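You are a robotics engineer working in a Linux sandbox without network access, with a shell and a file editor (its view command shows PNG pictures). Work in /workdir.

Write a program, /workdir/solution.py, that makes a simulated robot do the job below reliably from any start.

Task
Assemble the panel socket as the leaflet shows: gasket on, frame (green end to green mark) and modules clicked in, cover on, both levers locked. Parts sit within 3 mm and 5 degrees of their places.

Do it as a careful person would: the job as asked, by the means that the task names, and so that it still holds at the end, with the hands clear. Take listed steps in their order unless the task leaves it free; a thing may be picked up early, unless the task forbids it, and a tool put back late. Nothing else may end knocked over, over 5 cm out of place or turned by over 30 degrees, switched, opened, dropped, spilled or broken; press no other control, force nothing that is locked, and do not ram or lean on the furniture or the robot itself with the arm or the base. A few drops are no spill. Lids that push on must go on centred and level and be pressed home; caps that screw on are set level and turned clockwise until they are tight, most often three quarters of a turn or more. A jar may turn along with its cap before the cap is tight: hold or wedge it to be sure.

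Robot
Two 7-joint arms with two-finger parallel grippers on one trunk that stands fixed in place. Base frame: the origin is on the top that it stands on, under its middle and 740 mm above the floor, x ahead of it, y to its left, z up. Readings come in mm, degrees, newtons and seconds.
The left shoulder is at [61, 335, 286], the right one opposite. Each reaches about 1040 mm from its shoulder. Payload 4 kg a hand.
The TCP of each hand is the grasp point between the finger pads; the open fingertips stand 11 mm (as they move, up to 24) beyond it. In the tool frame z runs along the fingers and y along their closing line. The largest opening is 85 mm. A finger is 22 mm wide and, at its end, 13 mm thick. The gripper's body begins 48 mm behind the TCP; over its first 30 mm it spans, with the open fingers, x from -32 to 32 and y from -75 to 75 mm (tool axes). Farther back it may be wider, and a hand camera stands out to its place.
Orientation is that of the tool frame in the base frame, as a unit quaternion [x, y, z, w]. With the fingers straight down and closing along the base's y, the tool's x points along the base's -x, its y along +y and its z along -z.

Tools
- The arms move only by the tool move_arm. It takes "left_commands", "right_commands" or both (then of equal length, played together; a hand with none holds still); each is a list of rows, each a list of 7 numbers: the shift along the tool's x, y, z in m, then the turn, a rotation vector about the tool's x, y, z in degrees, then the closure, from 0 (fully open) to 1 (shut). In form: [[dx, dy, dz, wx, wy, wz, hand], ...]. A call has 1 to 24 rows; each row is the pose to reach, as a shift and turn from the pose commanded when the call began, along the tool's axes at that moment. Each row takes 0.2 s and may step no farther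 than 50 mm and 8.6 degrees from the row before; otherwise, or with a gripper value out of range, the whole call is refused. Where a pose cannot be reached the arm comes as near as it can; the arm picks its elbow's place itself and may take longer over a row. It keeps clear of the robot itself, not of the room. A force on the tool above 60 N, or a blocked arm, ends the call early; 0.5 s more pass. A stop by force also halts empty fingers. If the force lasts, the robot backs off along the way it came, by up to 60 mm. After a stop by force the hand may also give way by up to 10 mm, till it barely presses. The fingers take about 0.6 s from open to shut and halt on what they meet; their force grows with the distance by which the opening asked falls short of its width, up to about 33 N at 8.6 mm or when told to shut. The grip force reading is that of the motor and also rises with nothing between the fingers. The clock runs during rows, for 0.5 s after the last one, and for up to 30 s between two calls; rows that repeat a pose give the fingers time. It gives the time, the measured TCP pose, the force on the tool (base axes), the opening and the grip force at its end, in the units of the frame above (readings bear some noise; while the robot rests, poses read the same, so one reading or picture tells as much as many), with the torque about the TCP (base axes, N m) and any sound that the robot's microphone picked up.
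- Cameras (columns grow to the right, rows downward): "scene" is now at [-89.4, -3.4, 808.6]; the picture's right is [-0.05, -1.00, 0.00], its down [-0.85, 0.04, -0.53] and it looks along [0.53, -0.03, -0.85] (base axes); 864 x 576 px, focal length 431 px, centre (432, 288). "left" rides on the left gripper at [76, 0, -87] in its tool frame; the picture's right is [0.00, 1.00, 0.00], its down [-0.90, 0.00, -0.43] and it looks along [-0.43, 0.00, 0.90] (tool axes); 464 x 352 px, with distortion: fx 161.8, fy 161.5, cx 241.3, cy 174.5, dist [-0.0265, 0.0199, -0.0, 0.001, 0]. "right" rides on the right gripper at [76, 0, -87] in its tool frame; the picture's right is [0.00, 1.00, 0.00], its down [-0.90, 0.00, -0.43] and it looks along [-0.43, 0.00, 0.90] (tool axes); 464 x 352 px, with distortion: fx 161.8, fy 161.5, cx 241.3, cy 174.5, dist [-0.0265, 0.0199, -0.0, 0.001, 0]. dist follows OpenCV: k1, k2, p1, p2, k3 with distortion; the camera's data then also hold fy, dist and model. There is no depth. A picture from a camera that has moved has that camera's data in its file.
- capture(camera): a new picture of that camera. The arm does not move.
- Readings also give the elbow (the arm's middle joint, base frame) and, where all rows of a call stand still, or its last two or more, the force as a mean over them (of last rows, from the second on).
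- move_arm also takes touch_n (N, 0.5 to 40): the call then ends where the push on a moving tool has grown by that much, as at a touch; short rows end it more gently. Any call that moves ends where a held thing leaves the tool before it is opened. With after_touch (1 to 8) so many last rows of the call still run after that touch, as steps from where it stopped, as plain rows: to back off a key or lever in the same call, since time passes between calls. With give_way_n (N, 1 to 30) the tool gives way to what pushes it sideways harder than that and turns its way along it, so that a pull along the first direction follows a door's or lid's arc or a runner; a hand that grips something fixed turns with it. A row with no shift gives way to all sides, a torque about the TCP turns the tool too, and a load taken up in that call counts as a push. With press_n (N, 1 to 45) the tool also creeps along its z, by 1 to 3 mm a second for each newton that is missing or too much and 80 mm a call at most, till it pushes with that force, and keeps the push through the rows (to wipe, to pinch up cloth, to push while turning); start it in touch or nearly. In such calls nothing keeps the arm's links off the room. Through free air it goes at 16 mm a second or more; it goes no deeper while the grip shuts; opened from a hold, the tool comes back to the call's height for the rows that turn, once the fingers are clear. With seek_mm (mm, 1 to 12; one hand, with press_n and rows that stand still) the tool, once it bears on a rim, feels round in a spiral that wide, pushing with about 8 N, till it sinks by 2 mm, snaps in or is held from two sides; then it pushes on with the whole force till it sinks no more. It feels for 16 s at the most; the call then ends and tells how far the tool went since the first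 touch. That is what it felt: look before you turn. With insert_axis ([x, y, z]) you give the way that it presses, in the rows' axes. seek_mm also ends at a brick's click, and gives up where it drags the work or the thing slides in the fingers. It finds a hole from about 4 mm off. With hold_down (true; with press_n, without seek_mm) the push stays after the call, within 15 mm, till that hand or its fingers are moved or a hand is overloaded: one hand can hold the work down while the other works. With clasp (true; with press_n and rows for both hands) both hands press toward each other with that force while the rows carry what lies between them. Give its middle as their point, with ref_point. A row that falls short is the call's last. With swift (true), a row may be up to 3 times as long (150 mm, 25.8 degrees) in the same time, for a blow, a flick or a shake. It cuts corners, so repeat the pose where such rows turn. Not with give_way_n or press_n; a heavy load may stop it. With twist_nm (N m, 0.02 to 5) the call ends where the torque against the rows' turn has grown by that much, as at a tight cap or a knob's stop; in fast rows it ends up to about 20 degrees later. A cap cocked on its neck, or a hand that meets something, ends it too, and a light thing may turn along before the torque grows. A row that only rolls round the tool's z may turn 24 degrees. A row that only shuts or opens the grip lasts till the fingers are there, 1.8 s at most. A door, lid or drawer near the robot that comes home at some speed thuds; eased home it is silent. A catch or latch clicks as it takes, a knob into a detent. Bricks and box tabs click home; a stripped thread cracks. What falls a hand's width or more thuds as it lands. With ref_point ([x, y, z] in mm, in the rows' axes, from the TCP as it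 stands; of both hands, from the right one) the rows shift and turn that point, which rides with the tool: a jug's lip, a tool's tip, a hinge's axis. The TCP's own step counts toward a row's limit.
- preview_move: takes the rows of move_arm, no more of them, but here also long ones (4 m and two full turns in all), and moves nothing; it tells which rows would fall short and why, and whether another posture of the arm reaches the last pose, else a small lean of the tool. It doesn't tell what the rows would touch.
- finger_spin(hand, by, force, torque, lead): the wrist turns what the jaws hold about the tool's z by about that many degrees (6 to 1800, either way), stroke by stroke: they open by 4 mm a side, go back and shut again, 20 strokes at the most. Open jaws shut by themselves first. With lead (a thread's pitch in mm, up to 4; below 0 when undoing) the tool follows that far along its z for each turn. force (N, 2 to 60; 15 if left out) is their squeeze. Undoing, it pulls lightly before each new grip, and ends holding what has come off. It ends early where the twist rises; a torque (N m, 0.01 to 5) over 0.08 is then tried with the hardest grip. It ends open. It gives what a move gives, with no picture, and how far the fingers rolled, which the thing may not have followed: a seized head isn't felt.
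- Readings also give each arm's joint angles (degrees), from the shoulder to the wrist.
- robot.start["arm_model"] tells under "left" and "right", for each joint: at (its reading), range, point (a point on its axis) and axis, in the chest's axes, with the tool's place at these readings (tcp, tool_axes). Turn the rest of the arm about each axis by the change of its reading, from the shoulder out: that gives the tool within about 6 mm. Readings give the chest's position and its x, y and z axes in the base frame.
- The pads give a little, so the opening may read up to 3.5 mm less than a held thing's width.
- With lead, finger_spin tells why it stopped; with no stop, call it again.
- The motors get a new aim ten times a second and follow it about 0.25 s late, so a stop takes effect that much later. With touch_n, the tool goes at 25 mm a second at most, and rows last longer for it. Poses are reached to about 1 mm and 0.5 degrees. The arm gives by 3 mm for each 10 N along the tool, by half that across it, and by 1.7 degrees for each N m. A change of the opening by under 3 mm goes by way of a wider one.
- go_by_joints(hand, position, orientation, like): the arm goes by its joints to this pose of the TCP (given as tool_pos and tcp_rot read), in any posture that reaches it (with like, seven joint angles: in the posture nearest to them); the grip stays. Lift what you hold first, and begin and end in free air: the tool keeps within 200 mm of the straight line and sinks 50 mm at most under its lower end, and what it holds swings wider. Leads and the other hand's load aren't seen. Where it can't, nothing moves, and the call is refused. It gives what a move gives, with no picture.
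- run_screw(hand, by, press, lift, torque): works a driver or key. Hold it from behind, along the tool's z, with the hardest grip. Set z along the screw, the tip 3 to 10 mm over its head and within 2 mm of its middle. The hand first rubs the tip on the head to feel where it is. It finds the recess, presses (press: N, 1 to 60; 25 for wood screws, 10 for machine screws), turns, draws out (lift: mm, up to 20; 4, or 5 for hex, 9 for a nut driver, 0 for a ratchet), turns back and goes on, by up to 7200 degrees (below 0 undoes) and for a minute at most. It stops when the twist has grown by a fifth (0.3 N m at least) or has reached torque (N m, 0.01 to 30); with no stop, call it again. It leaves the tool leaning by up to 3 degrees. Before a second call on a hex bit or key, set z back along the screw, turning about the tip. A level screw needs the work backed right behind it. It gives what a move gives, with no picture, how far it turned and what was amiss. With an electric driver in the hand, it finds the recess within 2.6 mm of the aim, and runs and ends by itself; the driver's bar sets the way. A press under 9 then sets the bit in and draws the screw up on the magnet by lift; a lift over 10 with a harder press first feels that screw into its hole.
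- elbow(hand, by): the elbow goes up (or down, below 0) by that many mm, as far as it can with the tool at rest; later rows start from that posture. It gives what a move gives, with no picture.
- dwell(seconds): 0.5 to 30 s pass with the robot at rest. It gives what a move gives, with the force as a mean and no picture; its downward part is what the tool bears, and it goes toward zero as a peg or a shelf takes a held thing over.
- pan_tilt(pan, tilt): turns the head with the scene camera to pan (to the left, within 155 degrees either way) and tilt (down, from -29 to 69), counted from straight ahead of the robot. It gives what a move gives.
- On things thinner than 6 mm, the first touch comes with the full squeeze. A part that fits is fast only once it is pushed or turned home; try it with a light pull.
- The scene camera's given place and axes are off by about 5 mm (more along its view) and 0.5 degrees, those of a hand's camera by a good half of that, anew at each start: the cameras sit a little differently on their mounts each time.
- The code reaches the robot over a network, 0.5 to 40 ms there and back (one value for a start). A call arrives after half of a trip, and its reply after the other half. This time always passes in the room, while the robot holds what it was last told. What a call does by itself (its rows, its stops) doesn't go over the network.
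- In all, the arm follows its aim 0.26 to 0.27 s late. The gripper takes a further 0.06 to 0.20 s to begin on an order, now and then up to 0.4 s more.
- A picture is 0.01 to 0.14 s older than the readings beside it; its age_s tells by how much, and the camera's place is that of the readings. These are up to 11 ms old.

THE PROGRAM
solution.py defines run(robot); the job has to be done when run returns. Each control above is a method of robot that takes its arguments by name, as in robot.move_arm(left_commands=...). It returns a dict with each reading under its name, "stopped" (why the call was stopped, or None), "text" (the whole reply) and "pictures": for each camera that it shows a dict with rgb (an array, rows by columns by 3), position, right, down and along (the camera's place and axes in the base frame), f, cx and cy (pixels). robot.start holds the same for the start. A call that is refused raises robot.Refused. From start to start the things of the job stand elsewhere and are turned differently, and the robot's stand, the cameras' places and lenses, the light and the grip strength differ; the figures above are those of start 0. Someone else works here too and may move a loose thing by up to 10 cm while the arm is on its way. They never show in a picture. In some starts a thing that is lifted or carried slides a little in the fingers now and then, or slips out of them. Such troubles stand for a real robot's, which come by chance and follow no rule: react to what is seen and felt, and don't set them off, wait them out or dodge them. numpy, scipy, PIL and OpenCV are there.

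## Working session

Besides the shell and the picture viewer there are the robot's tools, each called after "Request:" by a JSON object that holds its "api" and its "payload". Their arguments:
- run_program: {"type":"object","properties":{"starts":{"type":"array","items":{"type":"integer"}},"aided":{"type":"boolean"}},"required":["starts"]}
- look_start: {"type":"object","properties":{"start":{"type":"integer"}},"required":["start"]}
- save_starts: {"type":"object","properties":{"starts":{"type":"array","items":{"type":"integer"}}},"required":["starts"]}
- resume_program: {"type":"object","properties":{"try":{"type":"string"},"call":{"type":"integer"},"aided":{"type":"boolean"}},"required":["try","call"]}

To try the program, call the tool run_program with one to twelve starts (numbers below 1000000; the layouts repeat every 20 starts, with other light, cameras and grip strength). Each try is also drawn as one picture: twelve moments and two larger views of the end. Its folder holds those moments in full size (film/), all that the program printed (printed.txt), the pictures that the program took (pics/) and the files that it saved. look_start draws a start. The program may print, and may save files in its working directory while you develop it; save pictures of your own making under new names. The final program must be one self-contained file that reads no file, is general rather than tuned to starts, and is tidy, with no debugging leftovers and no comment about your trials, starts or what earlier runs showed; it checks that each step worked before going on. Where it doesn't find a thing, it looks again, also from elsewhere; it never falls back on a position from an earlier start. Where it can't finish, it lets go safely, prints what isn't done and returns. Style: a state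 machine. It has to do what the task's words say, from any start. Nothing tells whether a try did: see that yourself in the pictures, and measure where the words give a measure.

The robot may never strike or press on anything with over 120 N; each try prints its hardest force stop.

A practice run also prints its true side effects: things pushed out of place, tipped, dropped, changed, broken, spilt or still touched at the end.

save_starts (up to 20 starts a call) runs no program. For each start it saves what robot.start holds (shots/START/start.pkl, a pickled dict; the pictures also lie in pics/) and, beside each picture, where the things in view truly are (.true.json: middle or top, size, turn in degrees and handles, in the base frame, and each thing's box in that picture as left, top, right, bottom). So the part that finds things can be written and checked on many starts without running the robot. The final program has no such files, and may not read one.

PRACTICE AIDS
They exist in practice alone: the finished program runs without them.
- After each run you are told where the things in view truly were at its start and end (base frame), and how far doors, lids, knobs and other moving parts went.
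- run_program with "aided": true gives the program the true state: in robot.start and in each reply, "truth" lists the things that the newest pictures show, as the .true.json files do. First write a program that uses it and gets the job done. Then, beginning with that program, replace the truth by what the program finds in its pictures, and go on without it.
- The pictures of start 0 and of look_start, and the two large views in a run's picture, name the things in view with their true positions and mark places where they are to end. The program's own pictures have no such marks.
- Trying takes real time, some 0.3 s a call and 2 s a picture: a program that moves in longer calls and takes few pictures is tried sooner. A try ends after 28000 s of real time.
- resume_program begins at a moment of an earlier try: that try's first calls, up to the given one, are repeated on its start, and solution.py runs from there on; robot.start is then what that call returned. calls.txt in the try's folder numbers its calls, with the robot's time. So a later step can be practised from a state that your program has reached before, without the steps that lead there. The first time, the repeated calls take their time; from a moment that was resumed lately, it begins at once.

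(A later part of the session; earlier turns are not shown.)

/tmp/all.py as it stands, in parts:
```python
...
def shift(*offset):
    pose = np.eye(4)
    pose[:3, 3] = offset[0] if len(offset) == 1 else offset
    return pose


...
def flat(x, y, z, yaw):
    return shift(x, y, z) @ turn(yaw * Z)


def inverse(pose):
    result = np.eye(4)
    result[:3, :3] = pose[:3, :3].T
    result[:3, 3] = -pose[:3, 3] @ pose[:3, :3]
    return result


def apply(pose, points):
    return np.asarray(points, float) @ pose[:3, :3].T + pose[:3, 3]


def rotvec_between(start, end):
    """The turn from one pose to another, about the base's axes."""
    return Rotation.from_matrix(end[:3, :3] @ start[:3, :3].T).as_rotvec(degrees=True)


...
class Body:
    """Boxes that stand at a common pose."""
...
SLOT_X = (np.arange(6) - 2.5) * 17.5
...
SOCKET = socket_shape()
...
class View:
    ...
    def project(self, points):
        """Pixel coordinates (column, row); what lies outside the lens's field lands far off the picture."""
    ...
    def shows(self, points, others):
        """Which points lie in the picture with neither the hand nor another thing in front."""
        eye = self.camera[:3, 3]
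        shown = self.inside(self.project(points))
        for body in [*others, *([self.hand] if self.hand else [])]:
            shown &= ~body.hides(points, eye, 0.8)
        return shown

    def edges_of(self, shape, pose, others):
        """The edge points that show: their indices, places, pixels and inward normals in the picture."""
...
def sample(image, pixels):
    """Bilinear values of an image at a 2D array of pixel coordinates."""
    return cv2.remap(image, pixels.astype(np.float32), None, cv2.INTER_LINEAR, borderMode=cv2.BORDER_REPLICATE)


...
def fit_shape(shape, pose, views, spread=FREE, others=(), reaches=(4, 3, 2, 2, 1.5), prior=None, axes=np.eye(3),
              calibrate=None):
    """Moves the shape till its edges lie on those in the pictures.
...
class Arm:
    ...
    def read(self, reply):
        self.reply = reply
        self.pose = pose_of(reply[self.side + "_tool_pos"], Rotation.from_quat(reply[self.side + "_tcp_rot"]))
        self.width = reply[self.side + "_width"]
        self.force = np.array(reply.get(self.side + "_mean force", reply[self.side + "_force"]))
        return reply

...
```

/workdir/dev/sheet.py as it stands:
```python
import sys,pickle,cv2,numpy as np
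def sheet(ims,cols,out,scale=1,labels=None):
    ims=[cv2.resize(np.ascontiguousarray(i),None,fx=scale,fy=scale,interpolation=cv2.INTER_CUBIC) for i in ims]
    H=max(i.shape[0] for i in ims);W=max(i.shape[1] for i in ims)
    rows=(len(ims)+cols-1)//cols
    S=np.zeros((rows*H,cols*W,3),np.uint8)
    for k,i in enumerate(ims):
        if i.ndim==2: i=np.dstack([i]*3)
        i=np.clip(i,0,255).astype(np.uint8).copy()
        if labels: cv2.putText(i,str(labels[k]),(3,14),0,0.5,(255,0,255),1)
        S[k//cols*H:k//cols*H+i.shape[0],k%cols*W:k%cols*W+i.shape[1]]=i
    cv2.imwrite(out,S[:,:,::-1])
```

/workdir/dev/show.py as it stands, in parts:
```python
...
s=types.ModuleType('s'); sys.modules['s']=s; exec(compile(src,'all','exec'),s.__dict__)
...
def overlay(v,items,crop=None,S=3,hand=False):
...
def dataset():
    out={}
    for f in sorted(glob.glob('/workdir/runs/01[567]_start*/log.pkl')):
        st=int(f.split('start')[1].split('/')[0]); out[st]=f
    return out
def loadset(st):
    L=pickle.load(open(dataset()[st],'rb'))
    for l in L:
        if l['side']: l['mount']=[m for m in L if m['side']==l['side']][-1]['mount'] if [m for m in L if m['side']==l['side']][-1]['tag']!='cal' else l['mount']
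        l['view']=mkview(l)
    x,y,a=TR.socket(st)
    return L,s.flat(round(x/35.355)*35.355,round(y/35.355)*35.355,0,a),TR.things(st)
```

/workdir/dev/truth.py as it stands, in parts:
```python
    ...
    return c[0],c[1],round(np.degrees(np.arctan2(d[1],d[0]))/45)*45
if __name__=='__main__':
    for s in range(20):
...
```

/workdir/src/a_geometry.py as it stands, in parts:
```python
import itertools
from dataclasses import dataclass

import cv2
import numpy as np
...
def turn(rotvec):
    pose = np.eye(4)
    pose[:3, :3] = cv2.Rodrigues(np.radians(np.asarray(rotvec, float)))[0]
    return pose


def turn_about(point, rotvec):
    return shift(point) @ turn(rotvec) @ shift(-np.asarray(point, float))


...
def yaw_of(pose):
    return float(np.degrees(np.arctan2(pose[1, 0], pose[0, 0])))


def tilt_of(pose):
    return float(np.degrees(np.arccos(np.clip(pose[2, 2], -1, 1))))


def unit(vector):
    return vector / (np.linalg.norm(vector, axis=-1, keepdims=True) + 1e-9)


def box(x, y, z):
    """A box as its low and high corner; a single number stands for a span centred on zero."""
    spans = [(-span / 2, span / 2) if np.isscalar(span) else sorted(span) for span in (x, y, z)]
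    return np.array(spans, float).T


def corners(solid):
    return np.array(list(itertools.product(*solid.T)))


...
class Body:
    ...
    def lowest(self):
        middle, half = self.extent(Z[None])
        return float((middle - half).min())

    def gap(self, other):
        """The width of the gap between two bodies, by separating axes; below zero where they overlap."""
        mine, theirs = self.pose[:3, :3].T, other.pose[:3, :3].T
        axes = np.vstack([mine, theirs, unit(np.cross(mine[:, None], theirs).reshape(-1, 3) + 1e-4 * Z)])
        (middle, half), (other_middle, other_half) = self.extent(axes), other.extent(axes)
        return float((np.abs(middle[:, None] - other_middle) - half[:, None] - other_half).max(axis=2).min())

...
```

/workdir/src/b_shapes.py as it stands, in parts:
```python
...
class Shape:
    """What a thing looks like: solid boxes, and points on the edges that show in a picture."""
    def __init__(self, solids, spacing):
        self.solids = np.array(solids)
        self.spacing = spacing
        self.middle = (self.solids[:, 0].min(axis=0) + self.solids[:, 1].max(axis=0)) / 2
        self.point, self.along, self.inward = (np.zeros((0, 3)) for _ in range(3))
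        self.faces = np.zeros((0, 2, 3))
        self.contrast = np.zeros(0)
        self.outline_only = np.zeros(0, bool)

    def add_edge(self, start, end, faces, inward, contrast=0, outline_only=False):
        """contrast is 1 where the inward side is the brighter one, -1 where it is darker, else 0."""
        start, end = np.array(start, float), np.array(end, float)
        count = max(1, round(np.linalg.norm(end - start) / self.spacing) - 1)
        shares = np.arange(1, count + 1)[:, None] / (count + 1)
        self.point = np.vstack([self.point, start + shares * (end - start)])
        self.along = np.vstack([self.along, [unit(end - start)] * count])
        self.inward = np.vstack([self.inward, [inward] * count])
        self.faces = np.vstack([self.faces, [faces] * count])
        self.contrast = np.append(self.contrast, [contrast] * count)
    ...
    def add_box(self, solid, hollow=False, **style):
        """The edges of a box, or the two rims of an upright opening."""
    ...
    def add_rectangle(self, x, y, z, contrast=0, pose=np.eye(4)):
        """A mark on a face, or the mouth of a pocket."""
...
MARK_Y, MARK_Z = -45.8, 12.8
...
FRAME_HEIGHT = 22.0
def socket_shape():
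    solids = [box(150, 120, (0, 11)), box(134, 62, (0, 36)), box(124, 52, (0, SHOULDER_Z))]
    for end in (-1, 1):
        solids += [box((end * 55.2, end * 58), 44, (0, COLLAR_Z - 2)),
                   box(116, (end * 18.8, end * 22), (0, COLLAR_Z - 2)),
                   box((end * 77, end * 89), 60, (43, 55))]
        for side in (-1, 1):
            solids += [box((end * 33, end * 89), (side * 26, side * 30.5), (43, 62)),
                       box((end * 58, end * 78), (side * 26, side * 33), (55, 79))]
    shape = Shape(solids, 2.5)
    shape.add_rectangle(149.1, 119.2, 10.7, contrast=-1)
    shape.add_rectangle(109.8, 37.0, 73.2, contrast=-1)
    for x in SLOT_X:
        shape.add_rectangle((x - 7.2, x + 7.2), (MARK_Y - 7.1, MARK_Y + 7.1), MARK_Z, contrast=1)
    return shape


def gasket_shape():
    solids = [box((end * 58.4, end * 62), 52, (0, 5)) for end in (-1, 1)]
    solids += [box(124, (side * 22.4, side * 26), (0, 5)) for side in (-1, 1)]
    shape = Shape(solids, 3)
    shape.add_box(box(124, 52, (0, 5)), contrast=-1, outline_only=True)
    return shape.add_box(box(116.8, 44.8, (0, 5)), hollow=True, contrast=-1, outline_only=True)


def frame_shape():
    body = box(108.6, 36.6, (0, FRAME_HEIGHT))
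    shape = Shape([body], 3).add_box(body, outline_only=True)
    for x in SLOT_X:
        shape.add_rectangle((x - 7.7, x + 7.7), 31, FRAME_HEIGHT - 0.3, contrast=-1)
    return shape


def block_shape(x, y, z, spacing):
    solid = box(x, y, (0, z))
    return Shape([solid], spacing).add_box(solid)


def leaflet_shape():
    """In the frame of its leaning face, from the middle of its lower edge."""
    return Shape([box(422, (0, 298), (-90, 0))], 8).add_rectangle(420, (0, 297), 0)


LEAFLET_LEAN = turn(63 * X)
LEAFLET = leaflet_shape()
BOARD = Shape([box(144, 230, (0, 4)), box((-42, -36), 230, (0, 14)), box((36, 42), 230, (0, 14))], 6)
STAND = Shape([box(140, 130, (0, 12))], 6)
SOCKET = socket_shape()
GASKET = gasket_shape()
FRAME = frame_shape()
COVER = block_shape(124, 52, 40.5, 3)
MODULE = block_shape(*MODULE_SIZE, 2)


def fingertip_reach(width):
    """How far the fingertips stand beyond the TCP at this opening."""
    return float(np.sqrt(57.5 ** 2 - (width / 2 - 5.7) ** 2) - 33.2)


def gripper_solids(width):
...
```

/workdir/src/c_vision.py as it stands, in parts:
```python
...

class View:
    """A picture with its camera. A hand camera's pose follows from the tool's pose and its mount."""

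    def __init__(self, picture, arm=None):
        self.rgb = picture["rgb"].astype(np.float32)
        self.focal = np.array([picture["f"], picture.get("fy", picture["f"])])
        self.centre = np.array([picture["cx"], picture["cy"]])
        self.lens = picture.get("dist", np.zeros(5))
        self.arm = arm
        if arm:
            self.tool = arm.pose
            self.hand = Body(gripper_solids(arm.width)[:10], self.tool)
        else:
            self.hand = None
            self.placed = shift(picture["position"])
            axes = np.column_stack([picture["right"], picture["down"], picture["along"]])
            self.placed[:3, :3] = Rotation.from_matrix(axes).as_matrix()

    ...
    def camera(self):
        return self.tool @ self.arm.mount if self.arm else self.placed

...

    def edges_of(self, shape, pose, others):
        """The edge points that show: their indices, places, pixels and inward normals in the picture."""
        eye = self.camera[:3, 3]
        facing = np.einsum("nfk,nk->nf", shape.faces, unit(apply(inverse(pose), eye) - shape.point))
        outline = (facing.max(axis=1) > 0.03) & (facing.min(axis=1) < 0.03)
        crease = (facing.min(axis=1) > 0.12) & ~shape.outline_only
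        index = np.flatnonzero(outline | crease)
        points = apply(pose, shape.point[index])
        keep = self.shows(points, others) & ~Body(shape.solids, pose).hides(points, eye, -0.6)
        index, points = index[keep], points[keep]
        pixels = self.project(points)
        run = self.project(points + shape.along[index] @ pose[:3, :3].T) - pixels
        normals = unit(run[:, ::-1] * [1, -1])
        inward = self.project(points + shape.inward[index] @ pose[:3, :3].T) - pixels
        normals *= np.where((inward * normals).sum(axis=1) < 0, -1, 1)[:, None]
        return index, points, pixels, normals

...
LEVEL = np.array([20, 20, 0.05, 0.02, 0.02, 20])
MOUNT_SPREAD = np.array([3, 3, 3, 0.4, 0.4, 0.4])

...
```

View /workdir/dev/v.png

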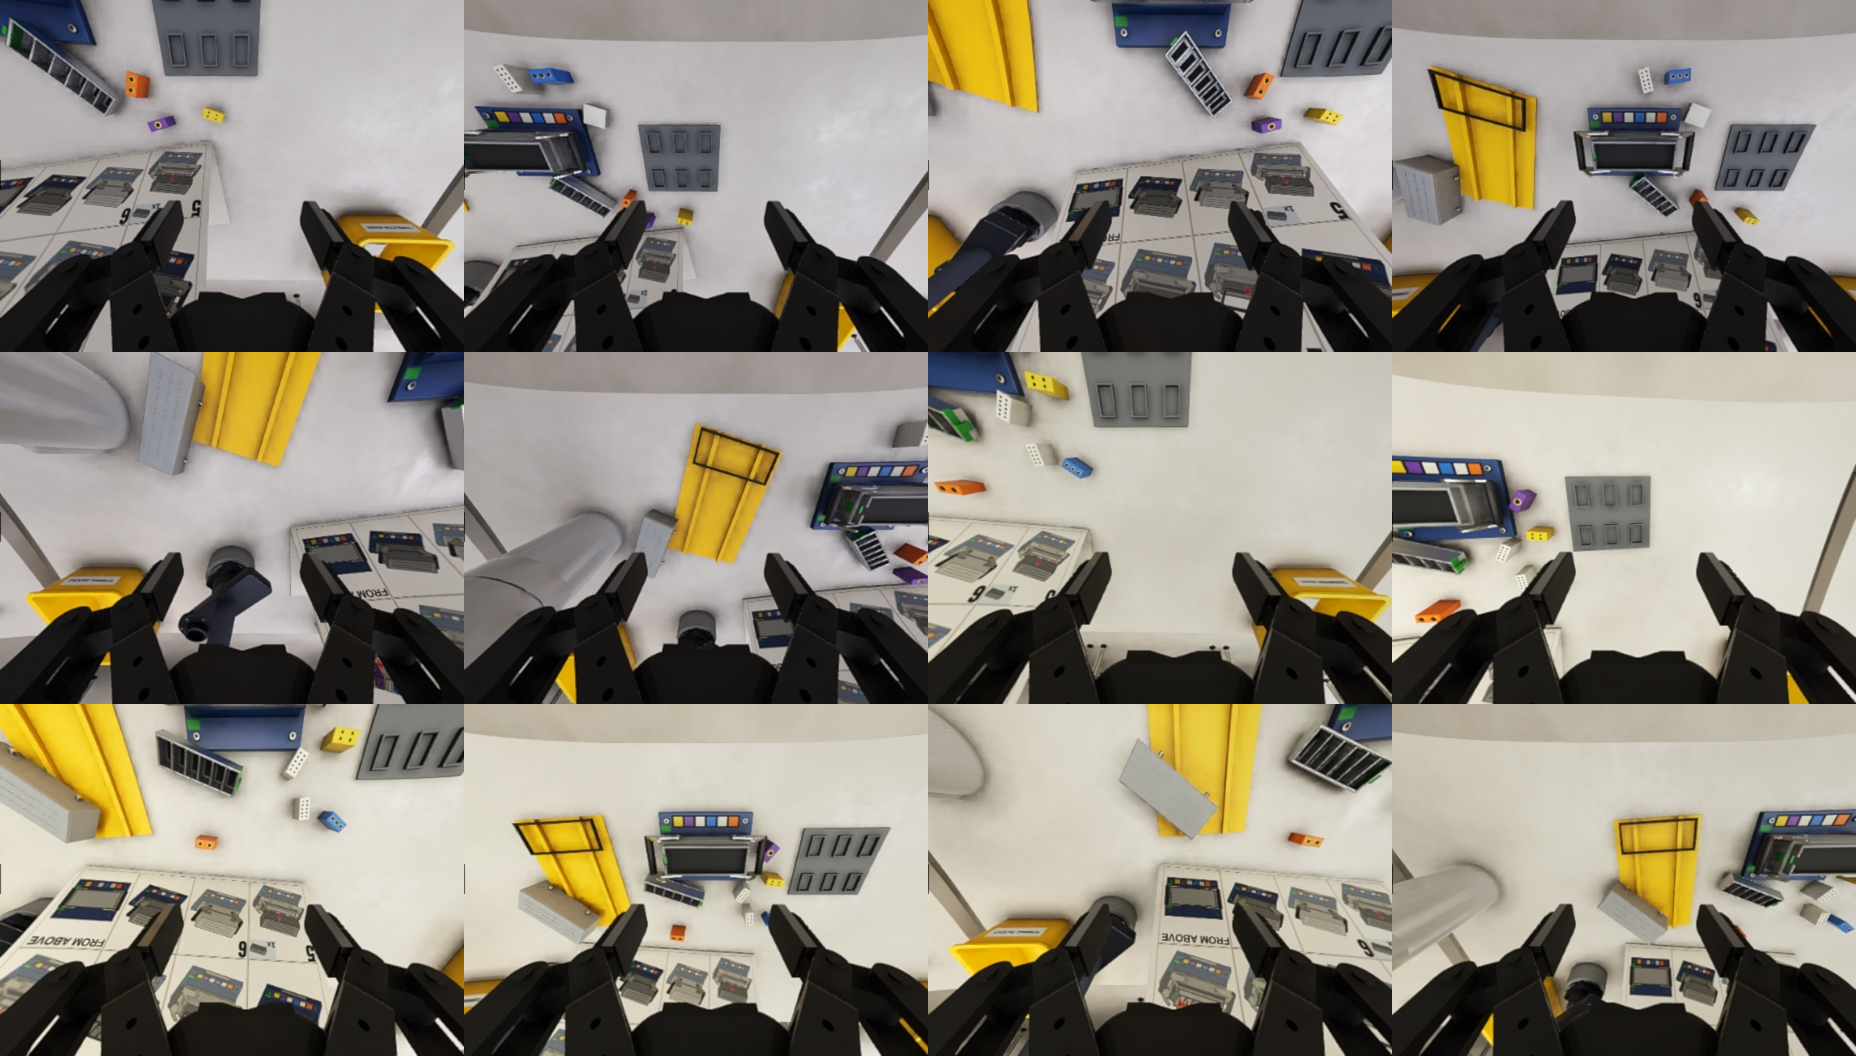

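```bash
cd /workdir; cat > dev/t1.py <<'E'
import sys; sys.path.insert(0,'dev')
from show import *
from collections import defaultdict
np.set_printoptions(suppress=True,precision=2)
R=defaultdict(list); ims=[]
for st in dataset():
    L,S,T=loadset(st)
    for l in L:
        if l['tag'] not in('near','survey'): continue
        v=l['view']
        top=v.rgb[:200].reshape(-1,3); lum=top.mean(1); neutral=(top.max(1)-top.min(1))<0.22*top.max(1)
        ref=np.median(top[neutral&(lum>np.percentile(lum[neutral],40))],axis=0)
        R['ref'].append(ref)
        for t in T:
            if 'yaw' not in t: continue
            n=t['name']
            if n in('leaflet',): continue
            P=s.flat(*t['centre'],t['yaw']); h={'socket cover':20,'gasket':2.5,'module frame':11,'module stand':6,'ribbed parts board':-3}.get(n,17)
            if t['tilt']>20: continue
            pts=np.array([[x,y,h] for x in(-5,0,5) for y in(-12,-6,0,6,12)],float)
            if n=='gasket': pts=np.array([[x,y,h] for x in(-20,0,20) for y in(-24.2,24.2)],float)
            pts=s.apply(P,pts)
            if not v.shows(pts,[s.Body(s.SOCKET.solids,S)]).all(): continue
            R[n].append(np.median(s.sample(v.rgb,v.project(pts)[None])[0],axis=0)/ref)
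        for n,pts in [('navy',[[0,48,11],[20,48,11],[-20,48,11]]),('green',[[66,34,11.5]])]+[(f'sq{k}',[[s.SLOT_X[k],s.MARK_Y,s.MARK_Z]]) for k in range(6)]:
            pts=s.apply(S,pts)
            if v.shows(pts+[0,0,2],[s.Body(s.SOCKET.solids,S)]).all(): R[n].append(np.median(s.sample(v.rgb,v.project(pts)[None])[0],axis=0)/ref)
        if l['tag']=='near' and ('white' in l['about']['name'] or l['about']['tilt']>10) and st in(3,13,14,15,16,10):
            q=v.project(np.array(l['about']['centre'])).astype(int); im=cv2.getRectSubPix(l['rgb'],(120,120),(float(q[0]),float(q[1]))); ims.append(im)
for n,x in R.items():
    x=np.array(x); print(f'{n:22s}',len(x),np.percentile(x,3,axis=0),np.median(x,axis=0),np.percentile(x,97,axis=0))
sheet(ims,10,'dev/v.png',1.5)
E
python3 dev/t1.py
```

```text
ref                    287 [179.   172.58 163.58] [215. 208. 199.] [255.   255.   251.84]
white signal module    224 [0.96 0.95 0.94] [1.04 1.04 1.03] [1.14 1.15 1.15]
purple data module     114 [0.52 0.32 0.68] [0.59 0.4  0.77] [0.76 0.55 0.9 ]
yellow brake module    106 [0.98 0.88 0.19] [1.04 0.96 0.32] [1.15 1.07 0.51]
module stand           99 [0.41 0.43 0.45] [0.51 0.52 0.55] [0.63 0.62 0.66]
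sq0                    101 [0.84 0.38 0.1 ] [0.97 0.5  0.2 ] [1.07 0.67 0.42]
sq1                    101 [0.78 0.78 0.76] [0.93 0.93 0.92] [1.06 1.06 1.05]
sq2                    103 [0.17 0.36 0.71] [0.27 0.5  0.88] [0.45 0.67 1.02]
sq3                    100 [0.82 0.83 0.81] [0.93 0.94 0.93] [1.06 1.07 1.07]
orange power module    108 [0.95 0.57 0.2 ] [1.03 0.65 0.3 ] [1.14 0.81 0.49]
blue air module        93 [0.3  0.53 0.85] [0.38 0.61 0.93] [0.56 0.77 1.04]
navy                   99 [0.18 0.22 0.28] [0.29 0.38 0.6 ] [0.46 0.54 0.74]
green                  97 [0.09 0.26 0.12] [0.23 0.57 0.25] [0.65 0.85 0.68]
gasket                 63 [0.21 0.16 0.01] [0.31 0.23 0.09] [0.54 0.41 0.29]
socket cover           103 [0.69 0.71 0.73] [0.78 0.8  0.82] [0.89 0.91 0.93]
sq4                    100 [0.38 0.22 0.58] [0.49 0.32 0.7 ] [0.7  0.48 0.86]
sq5                    98 [0.85 0.72 0.08] [0.95 0.82 0.22] [1.05 0.98 0.41]
module frame           88 [0.13 0.13 0.14] [0.26 0.26 0.27] [0.56 0.58 0.57]
ribbed parts board     109 [0.26 0.28 0.08] [1.07 0.92 0.19] [1.22 1.05 0.42]
```

View /workdir/dev/v.png

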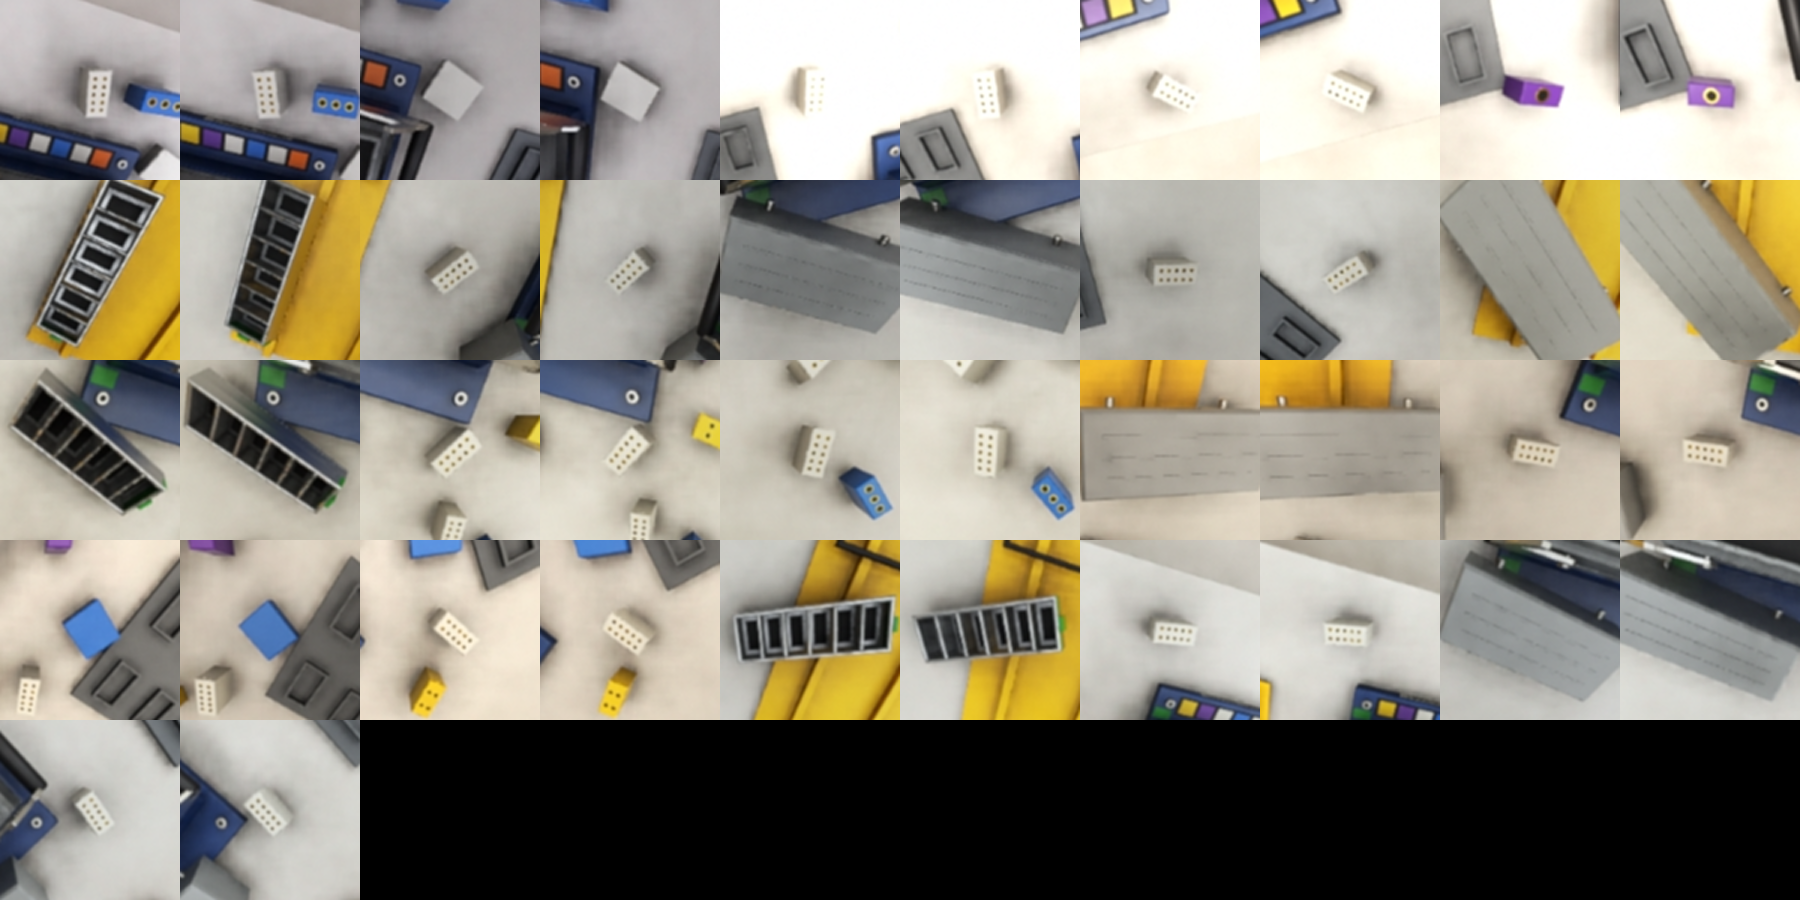

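```bash
cd /workdir; cat > dev/t2.py <<'E'
import sys; sys.path.insert(0,'dev')
from show import *
np.set_printoptions(suppress=True,precision=2)
ims=[]
for st in (0,14,10,2):
    L,S,T=loadset(st)
    lf=[t for t in T if t['name']=='leaflet'][0]
    B=s.flat(*lf['centre'][:2],0,lf['yaw'])
    V=[l['view'] for l in L if l['tag'] in('survey','near')]
    f=s.fit_shape(s.LEAFLET,B@s.shift(0,-96.5,0)@s.LEAFLET_LEAN,V,reaches=(8,6,4,3,2,2))
    D=s.inverse(B)@f.pose
    print(st,D[:3,3],s.rotvec_between(np.eye(4),D),f.support,f.shown)
    if st in (14,):
        bd=[t for t in T if 'board' in t['name']][0]; P=s.flat(*bd['centre'][:2],0,bd['yaw'])
        ims.append(overlay(L[0]['view'],[(s.LEAFLET,f.pose)],(380,220,700,500),2))
        v=max(V,key=lambda v:len(v.edges_of(s.LEAFLET,f.pose,[])[0])); ims.append(overlay(v,[(s.LEAFLET,f.pose)],(60,60,380,340),2))
        g=np.stack(np.meshgrid(np.arange(-90,90,.5),np.arange(-140,140,.5)),-1)
        for z in (4,14):
            G=s.apply(P,np.dstack([g,np.full(g.shape[:2],z)]))
            v=[l['view'] for l in L if l['tag']=='near' and l['about']['name']=='gasket'][0]
            im=s.sample(v.rgb,v.project(G)); im[::20,::20]=0; im[280,:]=255; im[:,180]=255; ims.append(im)
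sheet([np.hstack(ims[:2]),np.hstack(ims[2:])],1,'dev/v.png',1)
E
python3 dev/t2.py
```

```text
0 [ -1.53 -94.9    4.58] [59.99 -0.05 -0.33] 0.8184337569718712 561
14 [ -0.35 -94.99   4.51] [60.73 -0.17 -0.15] 0.8005214201150923 900
10 [  0.54 -95.79   4.06] [60.15  0.32  0.26] 0.8189449020754698 492
2 [ -0.47 -94.07   3.74] [56.04  0.5   0.16] 0.841044290396525 533
```

View /workdir/dev/v.png

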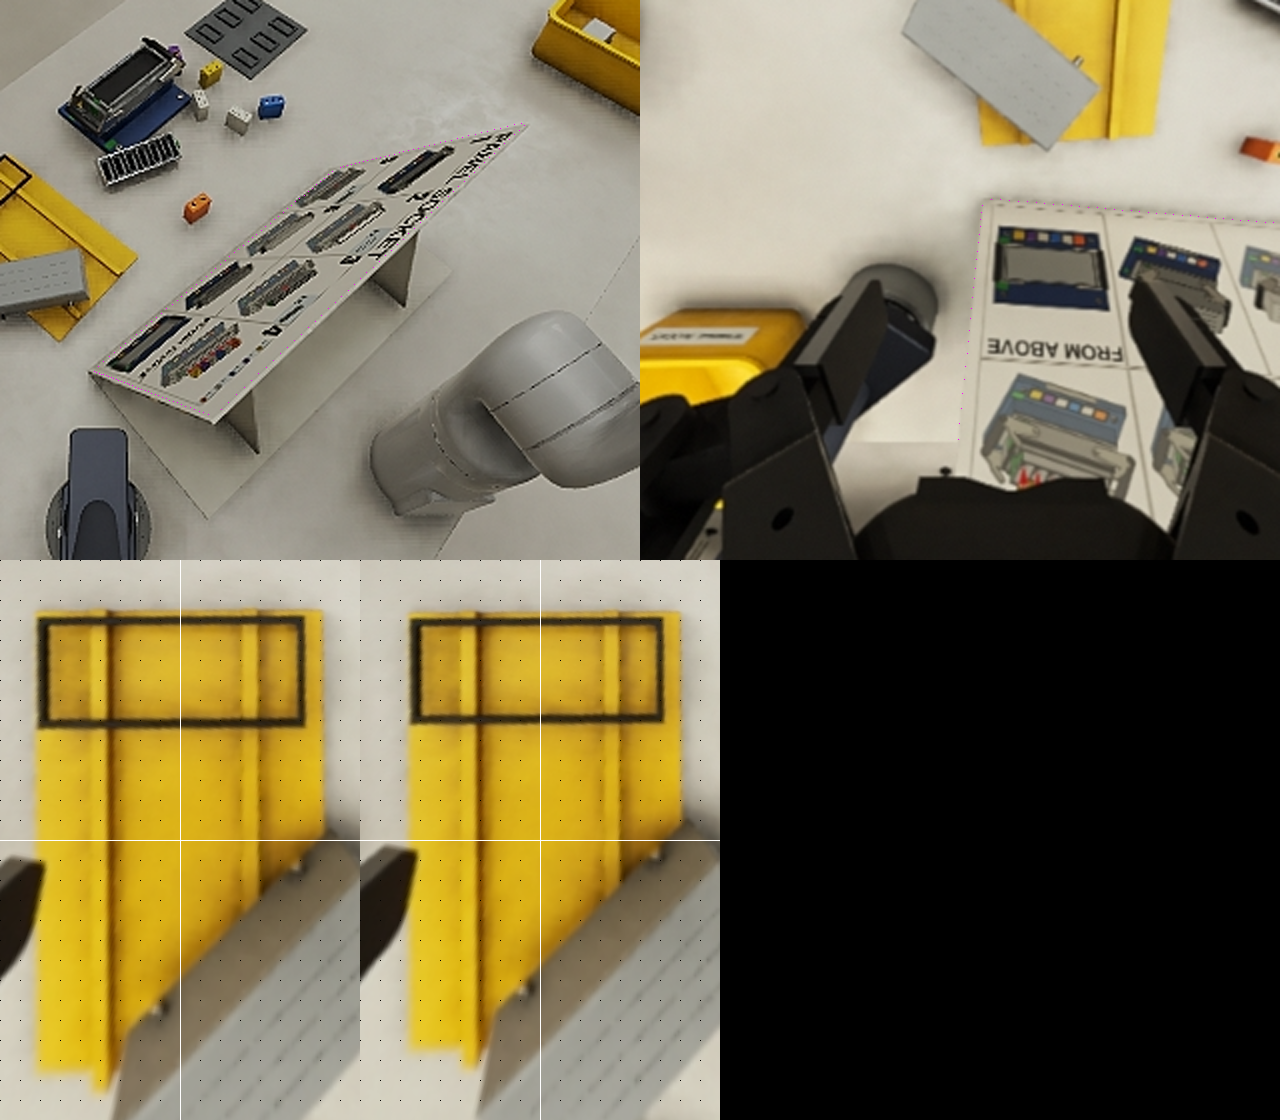

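```bash
cd /workdir; python3 - <<'E'
p='src/b_shapes.py'; t=open(p).read()
t=t.replace('''        self.outline_only = np.zeros(0, bool)
''','''        self.outline_only = np.zeros(0, bool)
        self.swatch = np.zeros((0, 3))
        self.swatch_face = np.zeros((0, 3))

    def add_swatches(self, xs, ys, zs, face=Z):
        """Points of a face at which the thing's colour shows."""
        points = np.array(list(itertools.product(xs, ys, zs)), float)
        self.swatch = np.vstack([self.swatch, points])
        self.swatch_face = np.vstack([self.swatch_face, [face] * len(points)])
        return self
''')
t=t.replace('''        shape.add_rectangle((x - 7.2, x + 7.2), (MARK_Y - 7.1, MARK_Y + 7.1), MARK_Z, contrast=1)
    return shape
''','''        shape.add_rectangle((x - 7.2, x + 7.2), (MARK_Y - 7.1, MARK_Y + 7.1), MARK_Z, contrast=1)
    return shape.add_swatches(np.linspace(-65, 65, 7), (-56, 42, 53), [11])
''')
t=t.replace('''    return shape.add_box(box(116.8, 44.8, (0, 5)), hollow=True, contrast=-1, outline_only=True)
''','''    shape.add_box(box(116.8, 44.8, (0, 5)), hollow=True, contrast=-1, outline_only=True)
    shape.add_swatches(np.linspace(-50, 50, 6), (-24.2, 24.2), [4])
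    return shape.add_swatches((-60.2, 60.2), (-14, 0, 14), [4])
''')
t=t.replace('''FRAME_HEIGHT - 0.3, contrast=-1)
    return shape
''','''FRAME_HEIGHT - 0.3, contrast=-1)
    return shape.add_swatches(SLOT_X, (-9, 0, 9), [FRAME_HEIGHT])
''')
a=t.index('def block_shape'); b=t.index('SOCKET = socket_shape()')
t=t[:a]+'''def block_shape(x, y, z, spacing):
    solid = box(x, y, (0, z))
    shape = Shape([solid], spacing).add_box(solid)
    for axis, side in itertools.product(range(3), (0, 1)):
        spans = list(np.linspace(*solid, 7)[1::2].T)
        spans[axis] = [solid[side, axis]]
        shape.add_swatches(*spans, face=np.eye(3)[axis] * (2 * side - 1))
    return shape


def board_shape():
    shape = Shape([box(144, 230, (0, 4)), box((-40, -32), 230, (0, 14)), box((32, 40), 230, (0, 14))], 6)
    return shape.add_rectangle(144, 230, 3).add_swatches((-60, -20, 20, 60), np.linspace(-103, 103, 6), [4])


def leaflet_shape():
    """In the frame of its leaning face, from the middle of its lower edge."""
    shape = Shape([box(424, (-2, 299), (-90, 0))], 8).add_rectangle(420, (0, 297), 0)
    return shape.add_swatches(np.linspace(-185, 185, 8), np.linspace(25, 275, 6), [0])


LEAFLET = leaflet_shape()
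BOARD = board_shape()
STAND = block_shape(140, 130, 6, 6)
STAND.solids[0, 1, 2] = 12
'''+t[b:]
open(p,'w').write(t)

p='src/c_vision.py'; t=open(p).read()
t=t.replace('MOUNT_SPREAD = np.array([3, 3, 3,','MOUNT_SPREAD = np.array([3, 3, 5,')
t=t.replace('''        self.arm = arm
        if arm:''','''        self.maps = {}
        self.arm = arm
        if arm:''')
t=t.replace('''    def edges_of(self''','''    @cached_property
    def open(self):
        """1 where the picture shows the room, 0 on the hand and at the border."""
        mask = np.zeros(self.rgb.shape[:2], np.float32)
        mask[2:-2, 2:-2] = 1
        for solid in self.hand.solids if self.hand else []:
            outline = np.clip(self.project(apply(self.tool, corners(solid))), -999, 999)
            cv2.fillConvexPoly(mask, cv2.convexHull(outline.astype(np.int32)), 0)
        return cv2.erode(mask, np.ones((5, 5)))

    @cached_property
    def tones(self):
        """Hue, saturation and brightness, with the table counted as white."""
        pixels = self.rgb[::3, ::3][self.open[::3, ::3] > 0]
        pale = pixels[np.ptp(pixels, axis=1) < 0.25 * pixels.max(axis=1)]
        table = np.median(pale[pale.sum(axis=1) >= np.percentile(pale.sum(axis=1), 40)], axis=0)
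        return cv2.split(cv2.cvtColor(cv2.GaussianBlur(self.rgb, (0, 0), 0.7) / table, cv2.COLOR_RGB2HSV))

    @cached_property
    def grain(self):
        """The strength (up to 1) and the doubled angle of the edge at each pixel, as a vector."""
        smooth = cv2.GaussianBlur(self.rgb, (0, 0), 0.7)
        dx, dy = cv2.Sobel(smooth, -1, 1, 0) / 8, cv2.Sobel(smooth, -1, 0, 1) / 8
        energy = (dx * dx + dy * dy).mean(axis=2)
        level = energy + 0.3 * cv2.dilate(energy, np.ones((5, 5))) + 5
        return np.dstack([(dx * dx - dy * dy).mean(axis=2), 2 * (dx * dy).mean(axis=2)]) / level[..., None]

    def edge_map(self, blur):
        if blur not in self.maps:
            self.maps[blur] = cv2.GaussianBlur(self.grain, (0, 0), blur) * np.hypot(1, blur * 0.8)
        return self.maps[blur]

    def paint(self, colour):
        """How much each pixel is of the named colour, from 0 to 1."""
        if colour not in self.maps:
            hue, saturation, brightness = self.tones
            if colour == "print":
                share = ramp(cv2.GaussianBlur(np.linalg.norm(self.grain, axis=2), (0, 0), 4), 0.1, 0.3)
            else:
                hues, saturations, brightnesses = COLOURS[colour]
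                share = band(hue, *hues, 8) * band(saturation, *saturations, 0.1) * band(brightness, *brightnesses, 0.1)
            self.maps[colour] = share.astype(np.float32)
        return self.maps[colour]

    def edges_of(self''')
t=t.replace('''

class View:''','''
COLOURS = {  # ranges of hue, saturation and brightness
    "orange": ((12, 34), (0.45, 1), (0.55, 2)),
    "yellow": ((44, 64), (0.45, 1), (0.6, 2)),
    "green": ((95, 155), (0.35, 1), (0.2, 2)),
    "blue": ((200, 222), (0.42, 1), (0.78, 2)),
    "navy": ((210, 235), (0.35, 1), (0.25, 0.72)),
    "purple": ((252, 290), (0.28, 1), (0.45, 2)),
    "white": ((0, 360), (0, 0.16), (0.9, 2)),
    "grey": ((0, 360), (0, 0.14), (0.62, 0.9)),
    "slate": ((0, 360), (0, 0.2), (0.38, 0.64)),
    "black": ((0, 360), (0, 1), (0, 0.5)),
}


def ramp(values, low, high):
    return np.clip((values - low) / (high - low), 0, 1)


def band(values, low, high, fade):
    return ramp(values, low - fade, low) * ramp(-values, -high - fade, -high)


class View:''')
open(p,'w').write(t)
p='src/a_geometry.py'; t=open(p).read()
t=t.replace("from dataclasses import dataclass\n","from dataclasses import dataclass\nfrom functools import cached_property\n")
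open(p,'w').write(t)
E
cat > src/d_finding.py <<'E'


# ======================================================================== finding things

@dataclass(eq=False)
class Kind:
    """A sort of thing: how it looks, how it may rest, and how far (mm, degrees) it may be off such a rest."""
    name: str
    shape: Shape
    colour: str
    rests: list
    lift: float = 0.0
    lean: float = 0.0
    grid: float = 8.0
    full_turn: float = 180.0


@dataclass(eq=False)
class Thing:
    kind: Kind
    pose: np.ndarray
    rating: float = 1.0

    @property
    def body(self):
        return Body(self.kind.shape.solids, self.pose)

    @property
    def middle(self):
        return apply(self.pose, self.kind.shape.middle)


def resting(shape, rotvec=(0, 0, 0), height=0.0):
    """The shape turned about its middle and set down at that height over the origin."""
    pose = turn(rotvec) @ shift(-shape.middle)
    return shift(0, 0, height - Body(shape.solids, pose).lowest()) @ pose


def rate(kind, poses, views, others, blur):
    """For each pose, how well the pictures show the kind's colour and how well its edges, from 0 to 1."""
    shape, turns, origins = kind.shape, poses[:, :3, :3], poses[:, :3, 3]
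    pick = slice(None, None, len(shape.point) // 90 + 1)
    upward = np.maximum(turns[:, 2] @ shape.swatch_face.T - 0.3, 0)
    used = upward.any(axis=0)
    swatches, points, ahead = (local @ turns.transpose(0, 2, 1) + origins[:, None] for local in
                               (shape.swatch[used], shape.point[pick], (shape.point + shape.along)[pick]))
    tops = (swatches * upward[:, used, None]).sum(axis=1) / upward.sum(axis=1)[:, None]
    sums = np.zeros((4, len(poses)))
    for view in views:
        seen = view.shows(tops, others)
        if not seen.any():
            continue
        eye = np.einsum("hji,hj->hi", turns[seen], view.camera[:3, 3] - origins[seen])
        sight = unit(eye - shape.middle)
        worth = (200 / np.linalg.norm(eye, axis=1)[:, None]) ** 2
        pixels = view.project(swatches[seen])
        weight = worth * sample(view.open, pixels) * upward[seen][:, used]
        weight *= np.maximum(sight @ shape.swatch_face[used].T, 0)
        sums[:2, seen] += (weight * sample(view.paint(kind.colour), pixels)).sum(axis=1), weight.sum(axis=1)
        facing = [eye @ face.T > (face * shape.point[pick]).sum(axis=1) for face in shape.faces[pick].transpose(1, 0, 2)]
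        pixels = view.project(points[seen])
        run = view.project(ahead[seen]) - pixels
        dx, dy = run[..., 0], run[..., 1]
        length = np.hypot(dx, dy) + 1e-6
        grain = sample(view.edge_map(blur), pixels)
        answer = (grain[..., 0] * (dy * dy - dx * dx) - grain[..., 1] * 2 * dx * dy) / length ** 2
        shown = (facing[0] ^ facing[1]) + 0.5 * (facing[0] & facing[1] & ~shape.outline_only[pick])
        weight = worth * sample(view.open, pixels) * shown * length / length.max(axis=1, keepdims=True)
        sums[2:, seen] += (weight * answer).sum(axis=1), weight.sum(axis=1)
    return sums[0] / (sums[1] + 1e-6), np.maximum(sums[2] / (sums[3] + 1), 0)


def likelihood(kind, poses, views, others, blur):
    colour, edges = rate(kind, poses, views, others, blur)
    return colour * (edges + 0.1)


def first_guesses(kind, views, others, middle, radius, count):
    """The likeliest poses on a coarse grid of places, turns and rests."""
    span = np.arange(-radius, radius + 1, kind.grid)
    places = np.array([(x, y, 0) for x in span for y in span if np.hypot(x, y) <= radius]) + [*middle[:2], 0]
    size = np.ptp(kind.shape.point, axis=0).max()
    step = min(np.degrees(3 * kind.grid / size), 22.5)
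    poses = []
    for rest in kind.rests:
        top = apply(rest, kind.shape.swatch)[:, 2].max()
        promise, seen = np.zeros((2, len(places)))
        for view in views:
            pixels = view.project(places + top * Z)[None]
            near_edge = ramp(cv2.GaussianBlur(np.linalg.norm(view.grain, axis=2), (0, 0), 6), 0.04, 0.15)
            blob = cv2.dilate(view.paint(kind.colour), np.ones((5, 5))) * (near_edge if size < 50 else 1)
            shown = np.concatenate([sample(view.open, part)[0] for part in np.array_split(pixels, 8, axis=1)])
            promise += shown * np.concatenate([sample(blob, part)[0] for part in np.array_split(pixels, 8, axis=1)])
            seen += shown
        chosen = places[promise > 0.6 * seen] if kind.name != "gasket" else places
        for yaw in np.arange(0, kind.full_turn, step):
            batch = np.tile(turn(yaw * Z) @ rest, (len(chosen), 1, 1))
            batch[:, :3, 3] += chosen
            poses.append(batch)
    poses = np.concatenate(poses)
    if not len(poses):
        return []
    scores = np.concatenate([likelihood(kind, part, views, others, 2.5)
                             for part in np.array_split(poses, len(poses) // 2000 + 1)])
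    guesses = []
    middles = poses[:, :3, :3] @ kind.shape.middle + poses[:, :3, 3]
    while len(guesses) < count and scores.max() > 0.08:
        best = np.argmax(scores)
        guesses.append(poses[best])
        alike = np.abs(np.einsum("hij,ij->hj", poses[:, :3, :3], poses[best, :3, :3])).min(axis=1) > 0.8
        scores[alike & (np.linalg.norm(middles - middles[best], axis=1) < size / 3)] = 0
    return guesses


def close_in(kind, pose, views, others, spread):
    """Draws poses round the given one, again and again round the best of them."""
    random = np.random.default_rng(0)
    middle = apply(pose, kind.shape.middle)
    mean, cover = np.zeros(6), np.diag(spread ** 2)
    for blur in (2.5, 2.5, 2.5, 1.5, 1.5, 1.5, 0.8, 0.8):
        draws = random.multivariate_normal(mean, cover, 120, method="cholesky")
        poses = np.tile(np.eye(4), (len(draws), 1, 1))
        poses[:, :3, :3] = Rotation.from_rotvec(draws[:, 3:], degrees=True).as_matrix() @ pose[:3, :3]
        poses[:, :3, 3] = middle + draws[:, :3] - poses[:, :3, :3] @ kind.shape.middle
        order = np.argsort(-likelihood(kind, poses, views, others, blur))[:14]
        steps = draws[order] - mean
        mean, cover = draws[order].mean(axis=0), 0.25 * cover + 0.75 * steps.T @ steps / len(steps)
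    return shift(mean[:3]) @ turn_about(middle, mean[3:]) @ pose


def refine(kind, pose, views, others):
    """The thing that the pictures show near this pose, rated from 0 to 1."""
    views = [view for view in views if view.shows(apply(pose, kind.shape.point[::7]), []).any()]
    spread = np.array([kind.grid * 0.7] * 2 + [kind.lift + 0.05] + [kind.lean + 0.02] * 2 + [6])
    rough = close_in(kind, pose, views, others, spread)
    fit = fit_shape(kind.shape, rough, views, spread * 2, others, reaches=(3, 2, 2, 1.5))
    colour, _ = rate(kind, fit.pose[None], views, others, 0.8)
    return Thing(kind, fit.pose, float(colour[0]) * fit.support * fit.shown / (fit.shown + 10))


def find(kind, views, others, middle, radius, count=4):
    """What may be things of this kind round a place, the best first."""
    things = [refine(kind, pose, views, others) for pose in first_guesses(kind, views, others, middle, radius, count)]
    found = []
    for thing in sorted(things, key=lambda thing: -thing.rating):
        if all(thing.body.gap(body) > -5 for body in [*others, *(other.body for other in found)]):
            found.append(thing)
    return found


SOCKET_KIND = Kind("socket", SOCKET, "navy", [np.eye(4)], grid=10, full_turn=360)
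LEAFLET_KIND = Kind("leaflet", LEAFLET, "print", [shift(0, 0, 4.3) @ turn(60 * X)], grid=20, full_turn=360)
BOARD_KIND = Kind("board", BOARD, "yellow", [np.eye(4)], grid=12)
STAND_KIND = Kind("stand", STAND, "slate", [np.eye(4)], grid=12)
GASKET_KIND = Kind("gasket", GASKET, "black", [shift(0, 0, 14)], lift=3, lean=2, grid=7)
FRAME_KIND = Kind("frame", FRAME, "black", [shift(0, 0, 7)], lift=6, lean=9, grid=7)
COVER_KIND = Kind("cover", COVER, "grey", [shift(0, 0, 8)], lift=6, lean=9, grid=9)
MODULE_RESTS = [resting(MODULE), resting(MODULE, 90 * Y), resting(MODULE, 90 * X)]
MODULE_KINDS = {colour: Kind(colour + " module", MODULE, colour, MODULE_RESTS, lift=4, lean=5, grid=5)
                for colour in ("orange", "yellow", "blue", "purple", "white")}
E
cat > dev/t3.py <<'E'
import sys,time; sys.path.insert(0,'dev')
from show import *
np.set_printoptions(suppress=True,precision=1,linewidth=200)
KN={'gasket':s.GASKET_KIND,'socket cover':s.COVER_KIND,'module frame':s.FRAME_KIND,'module stand':s.STAND_KIND,'ribbed parts board':s.BOARD_KIND}
def kind_of(n): return KN.get(n) or s.MODULE_KINDS.get(n.split()[0] if n.endswith('module') else '')
def err(th,T):
    c=[t for t in T if kind_of(t['name']) is th.kind]
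    if not c: return 'n/a'
    t=min(c,key=lambda t:np.linalg.norm(th.middle-t['centre']))
    d=th.middle-t['centre']
    if np.linalg.norm(d)>25: return f'FALSE{th.middle.round(0)}'
    tl=s.tilt_of(th.pose); tl=min(tl,180-tl)
    return f"d{np.linalg.norm(d[:2]):.1f},z{d[2]:.0f},y{(s.yaw_of(th.pose)-t['yaw']+90)%180-90:.0f},t{tl-t['tilt']:.0f}"
def leaflet(T):
    lf=[t for t in T if t['name']=='leaflet'][0]
    return s.flat(*lf['centre'][:2],0,lf['yaw'])@s.shift(0,-95,4.3)@s.turn(60*s.X)
if __name__=='__main__':
  names=sys.argv[1].split(',')
  for st in (list(map(int,sys.argv[2].split(','))) if len(sys.argv)>2 else dataset()):
    L,S,T=loadset(st)
    V=[l['view'] for l in L if l['tag']=='survey']
    O=[s.Body(s.SOCKET.solids,S),s.Body(s.LEAFLET.solids,leaflet(T))]
    for k in [*KN.values(),*s.MODULE_KINDS.values()]:
        if not any(n in k.name for n in names): continue
        t0=time.time(); F=s.find(k,V,O,s.apply(S,[0,60,0]),480,8 if k.colour=='white' else 4)
        print(st,k.name,f'{time.time()-t0:.1f}s',' | '.join(f'{f.rating:.2f} {err(f,T)}' for f in F[:3]))
E
python3 dev/t3.py orange,white,frame,cover 0,3,10
```

```text
0 cover 10.0s 0.73 d0.7,z-3,y0,t-0 | 0.20 FALSE[  82. -308.   24.]
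0 frame 6.7s 0.65 d2.0,z-1,y0,t0 | 0.30 FALSE[ 22. -21.  -6.] | 0.29 FALSE[ 251. -151.   -2.]
0 orange module 3.9s 0.66 d0.6,z-1,y-1,t1
0 white module 37.8s 0.40 FALSE[ -9. -58.  13.] | 0.24 FALSE[ 121. -352.   19.]
3 cover 8.6s 0.72 d1.8,z-3,y1,t-0 | 0.25 FALSE[109. 328.  40.] | 0.17 FALSE[546.  78.  18.]
3 frame 8.2s 0.56 d2.1,z-2,y-0,t5 | 0.35 FALSE[ 638. -116.   30.] | 0.31 FALSE[ 574. -172.   11.]
3 orange module 2.6s 0.67 d1.2,z-0,y-1,t1
3 white module 31.6s 0.85 d1.1,z-1,y-77,t-0 | 0.57 d1.7,z-1,y2,t9 | 0.11 FALSE[175. 308.  26.]
10 cover 5.0s 0.58 d0.8,z-3,y-0,t0 | 0.25 FALSE[  50. -316.   25.] | 0.08 FALSE[ 269. -437.   37.]
10 frame 4.5s 0.51 d1.5,z-1,y-0,t0 | 0.26 FALSE[ 16. -26.  -9.]
10 orange module 2.9s 0.48 d0.4,z-1,y1,t1
10 white module 27.1s 0.21 FALSE[ 15. -65.   8.] | 0.19 FALSE[-17. -64.  -7.] | 0.16 FALSE[68. 10. 10.]all:558: RuntimeWarning: invalid value encountered in divide
```

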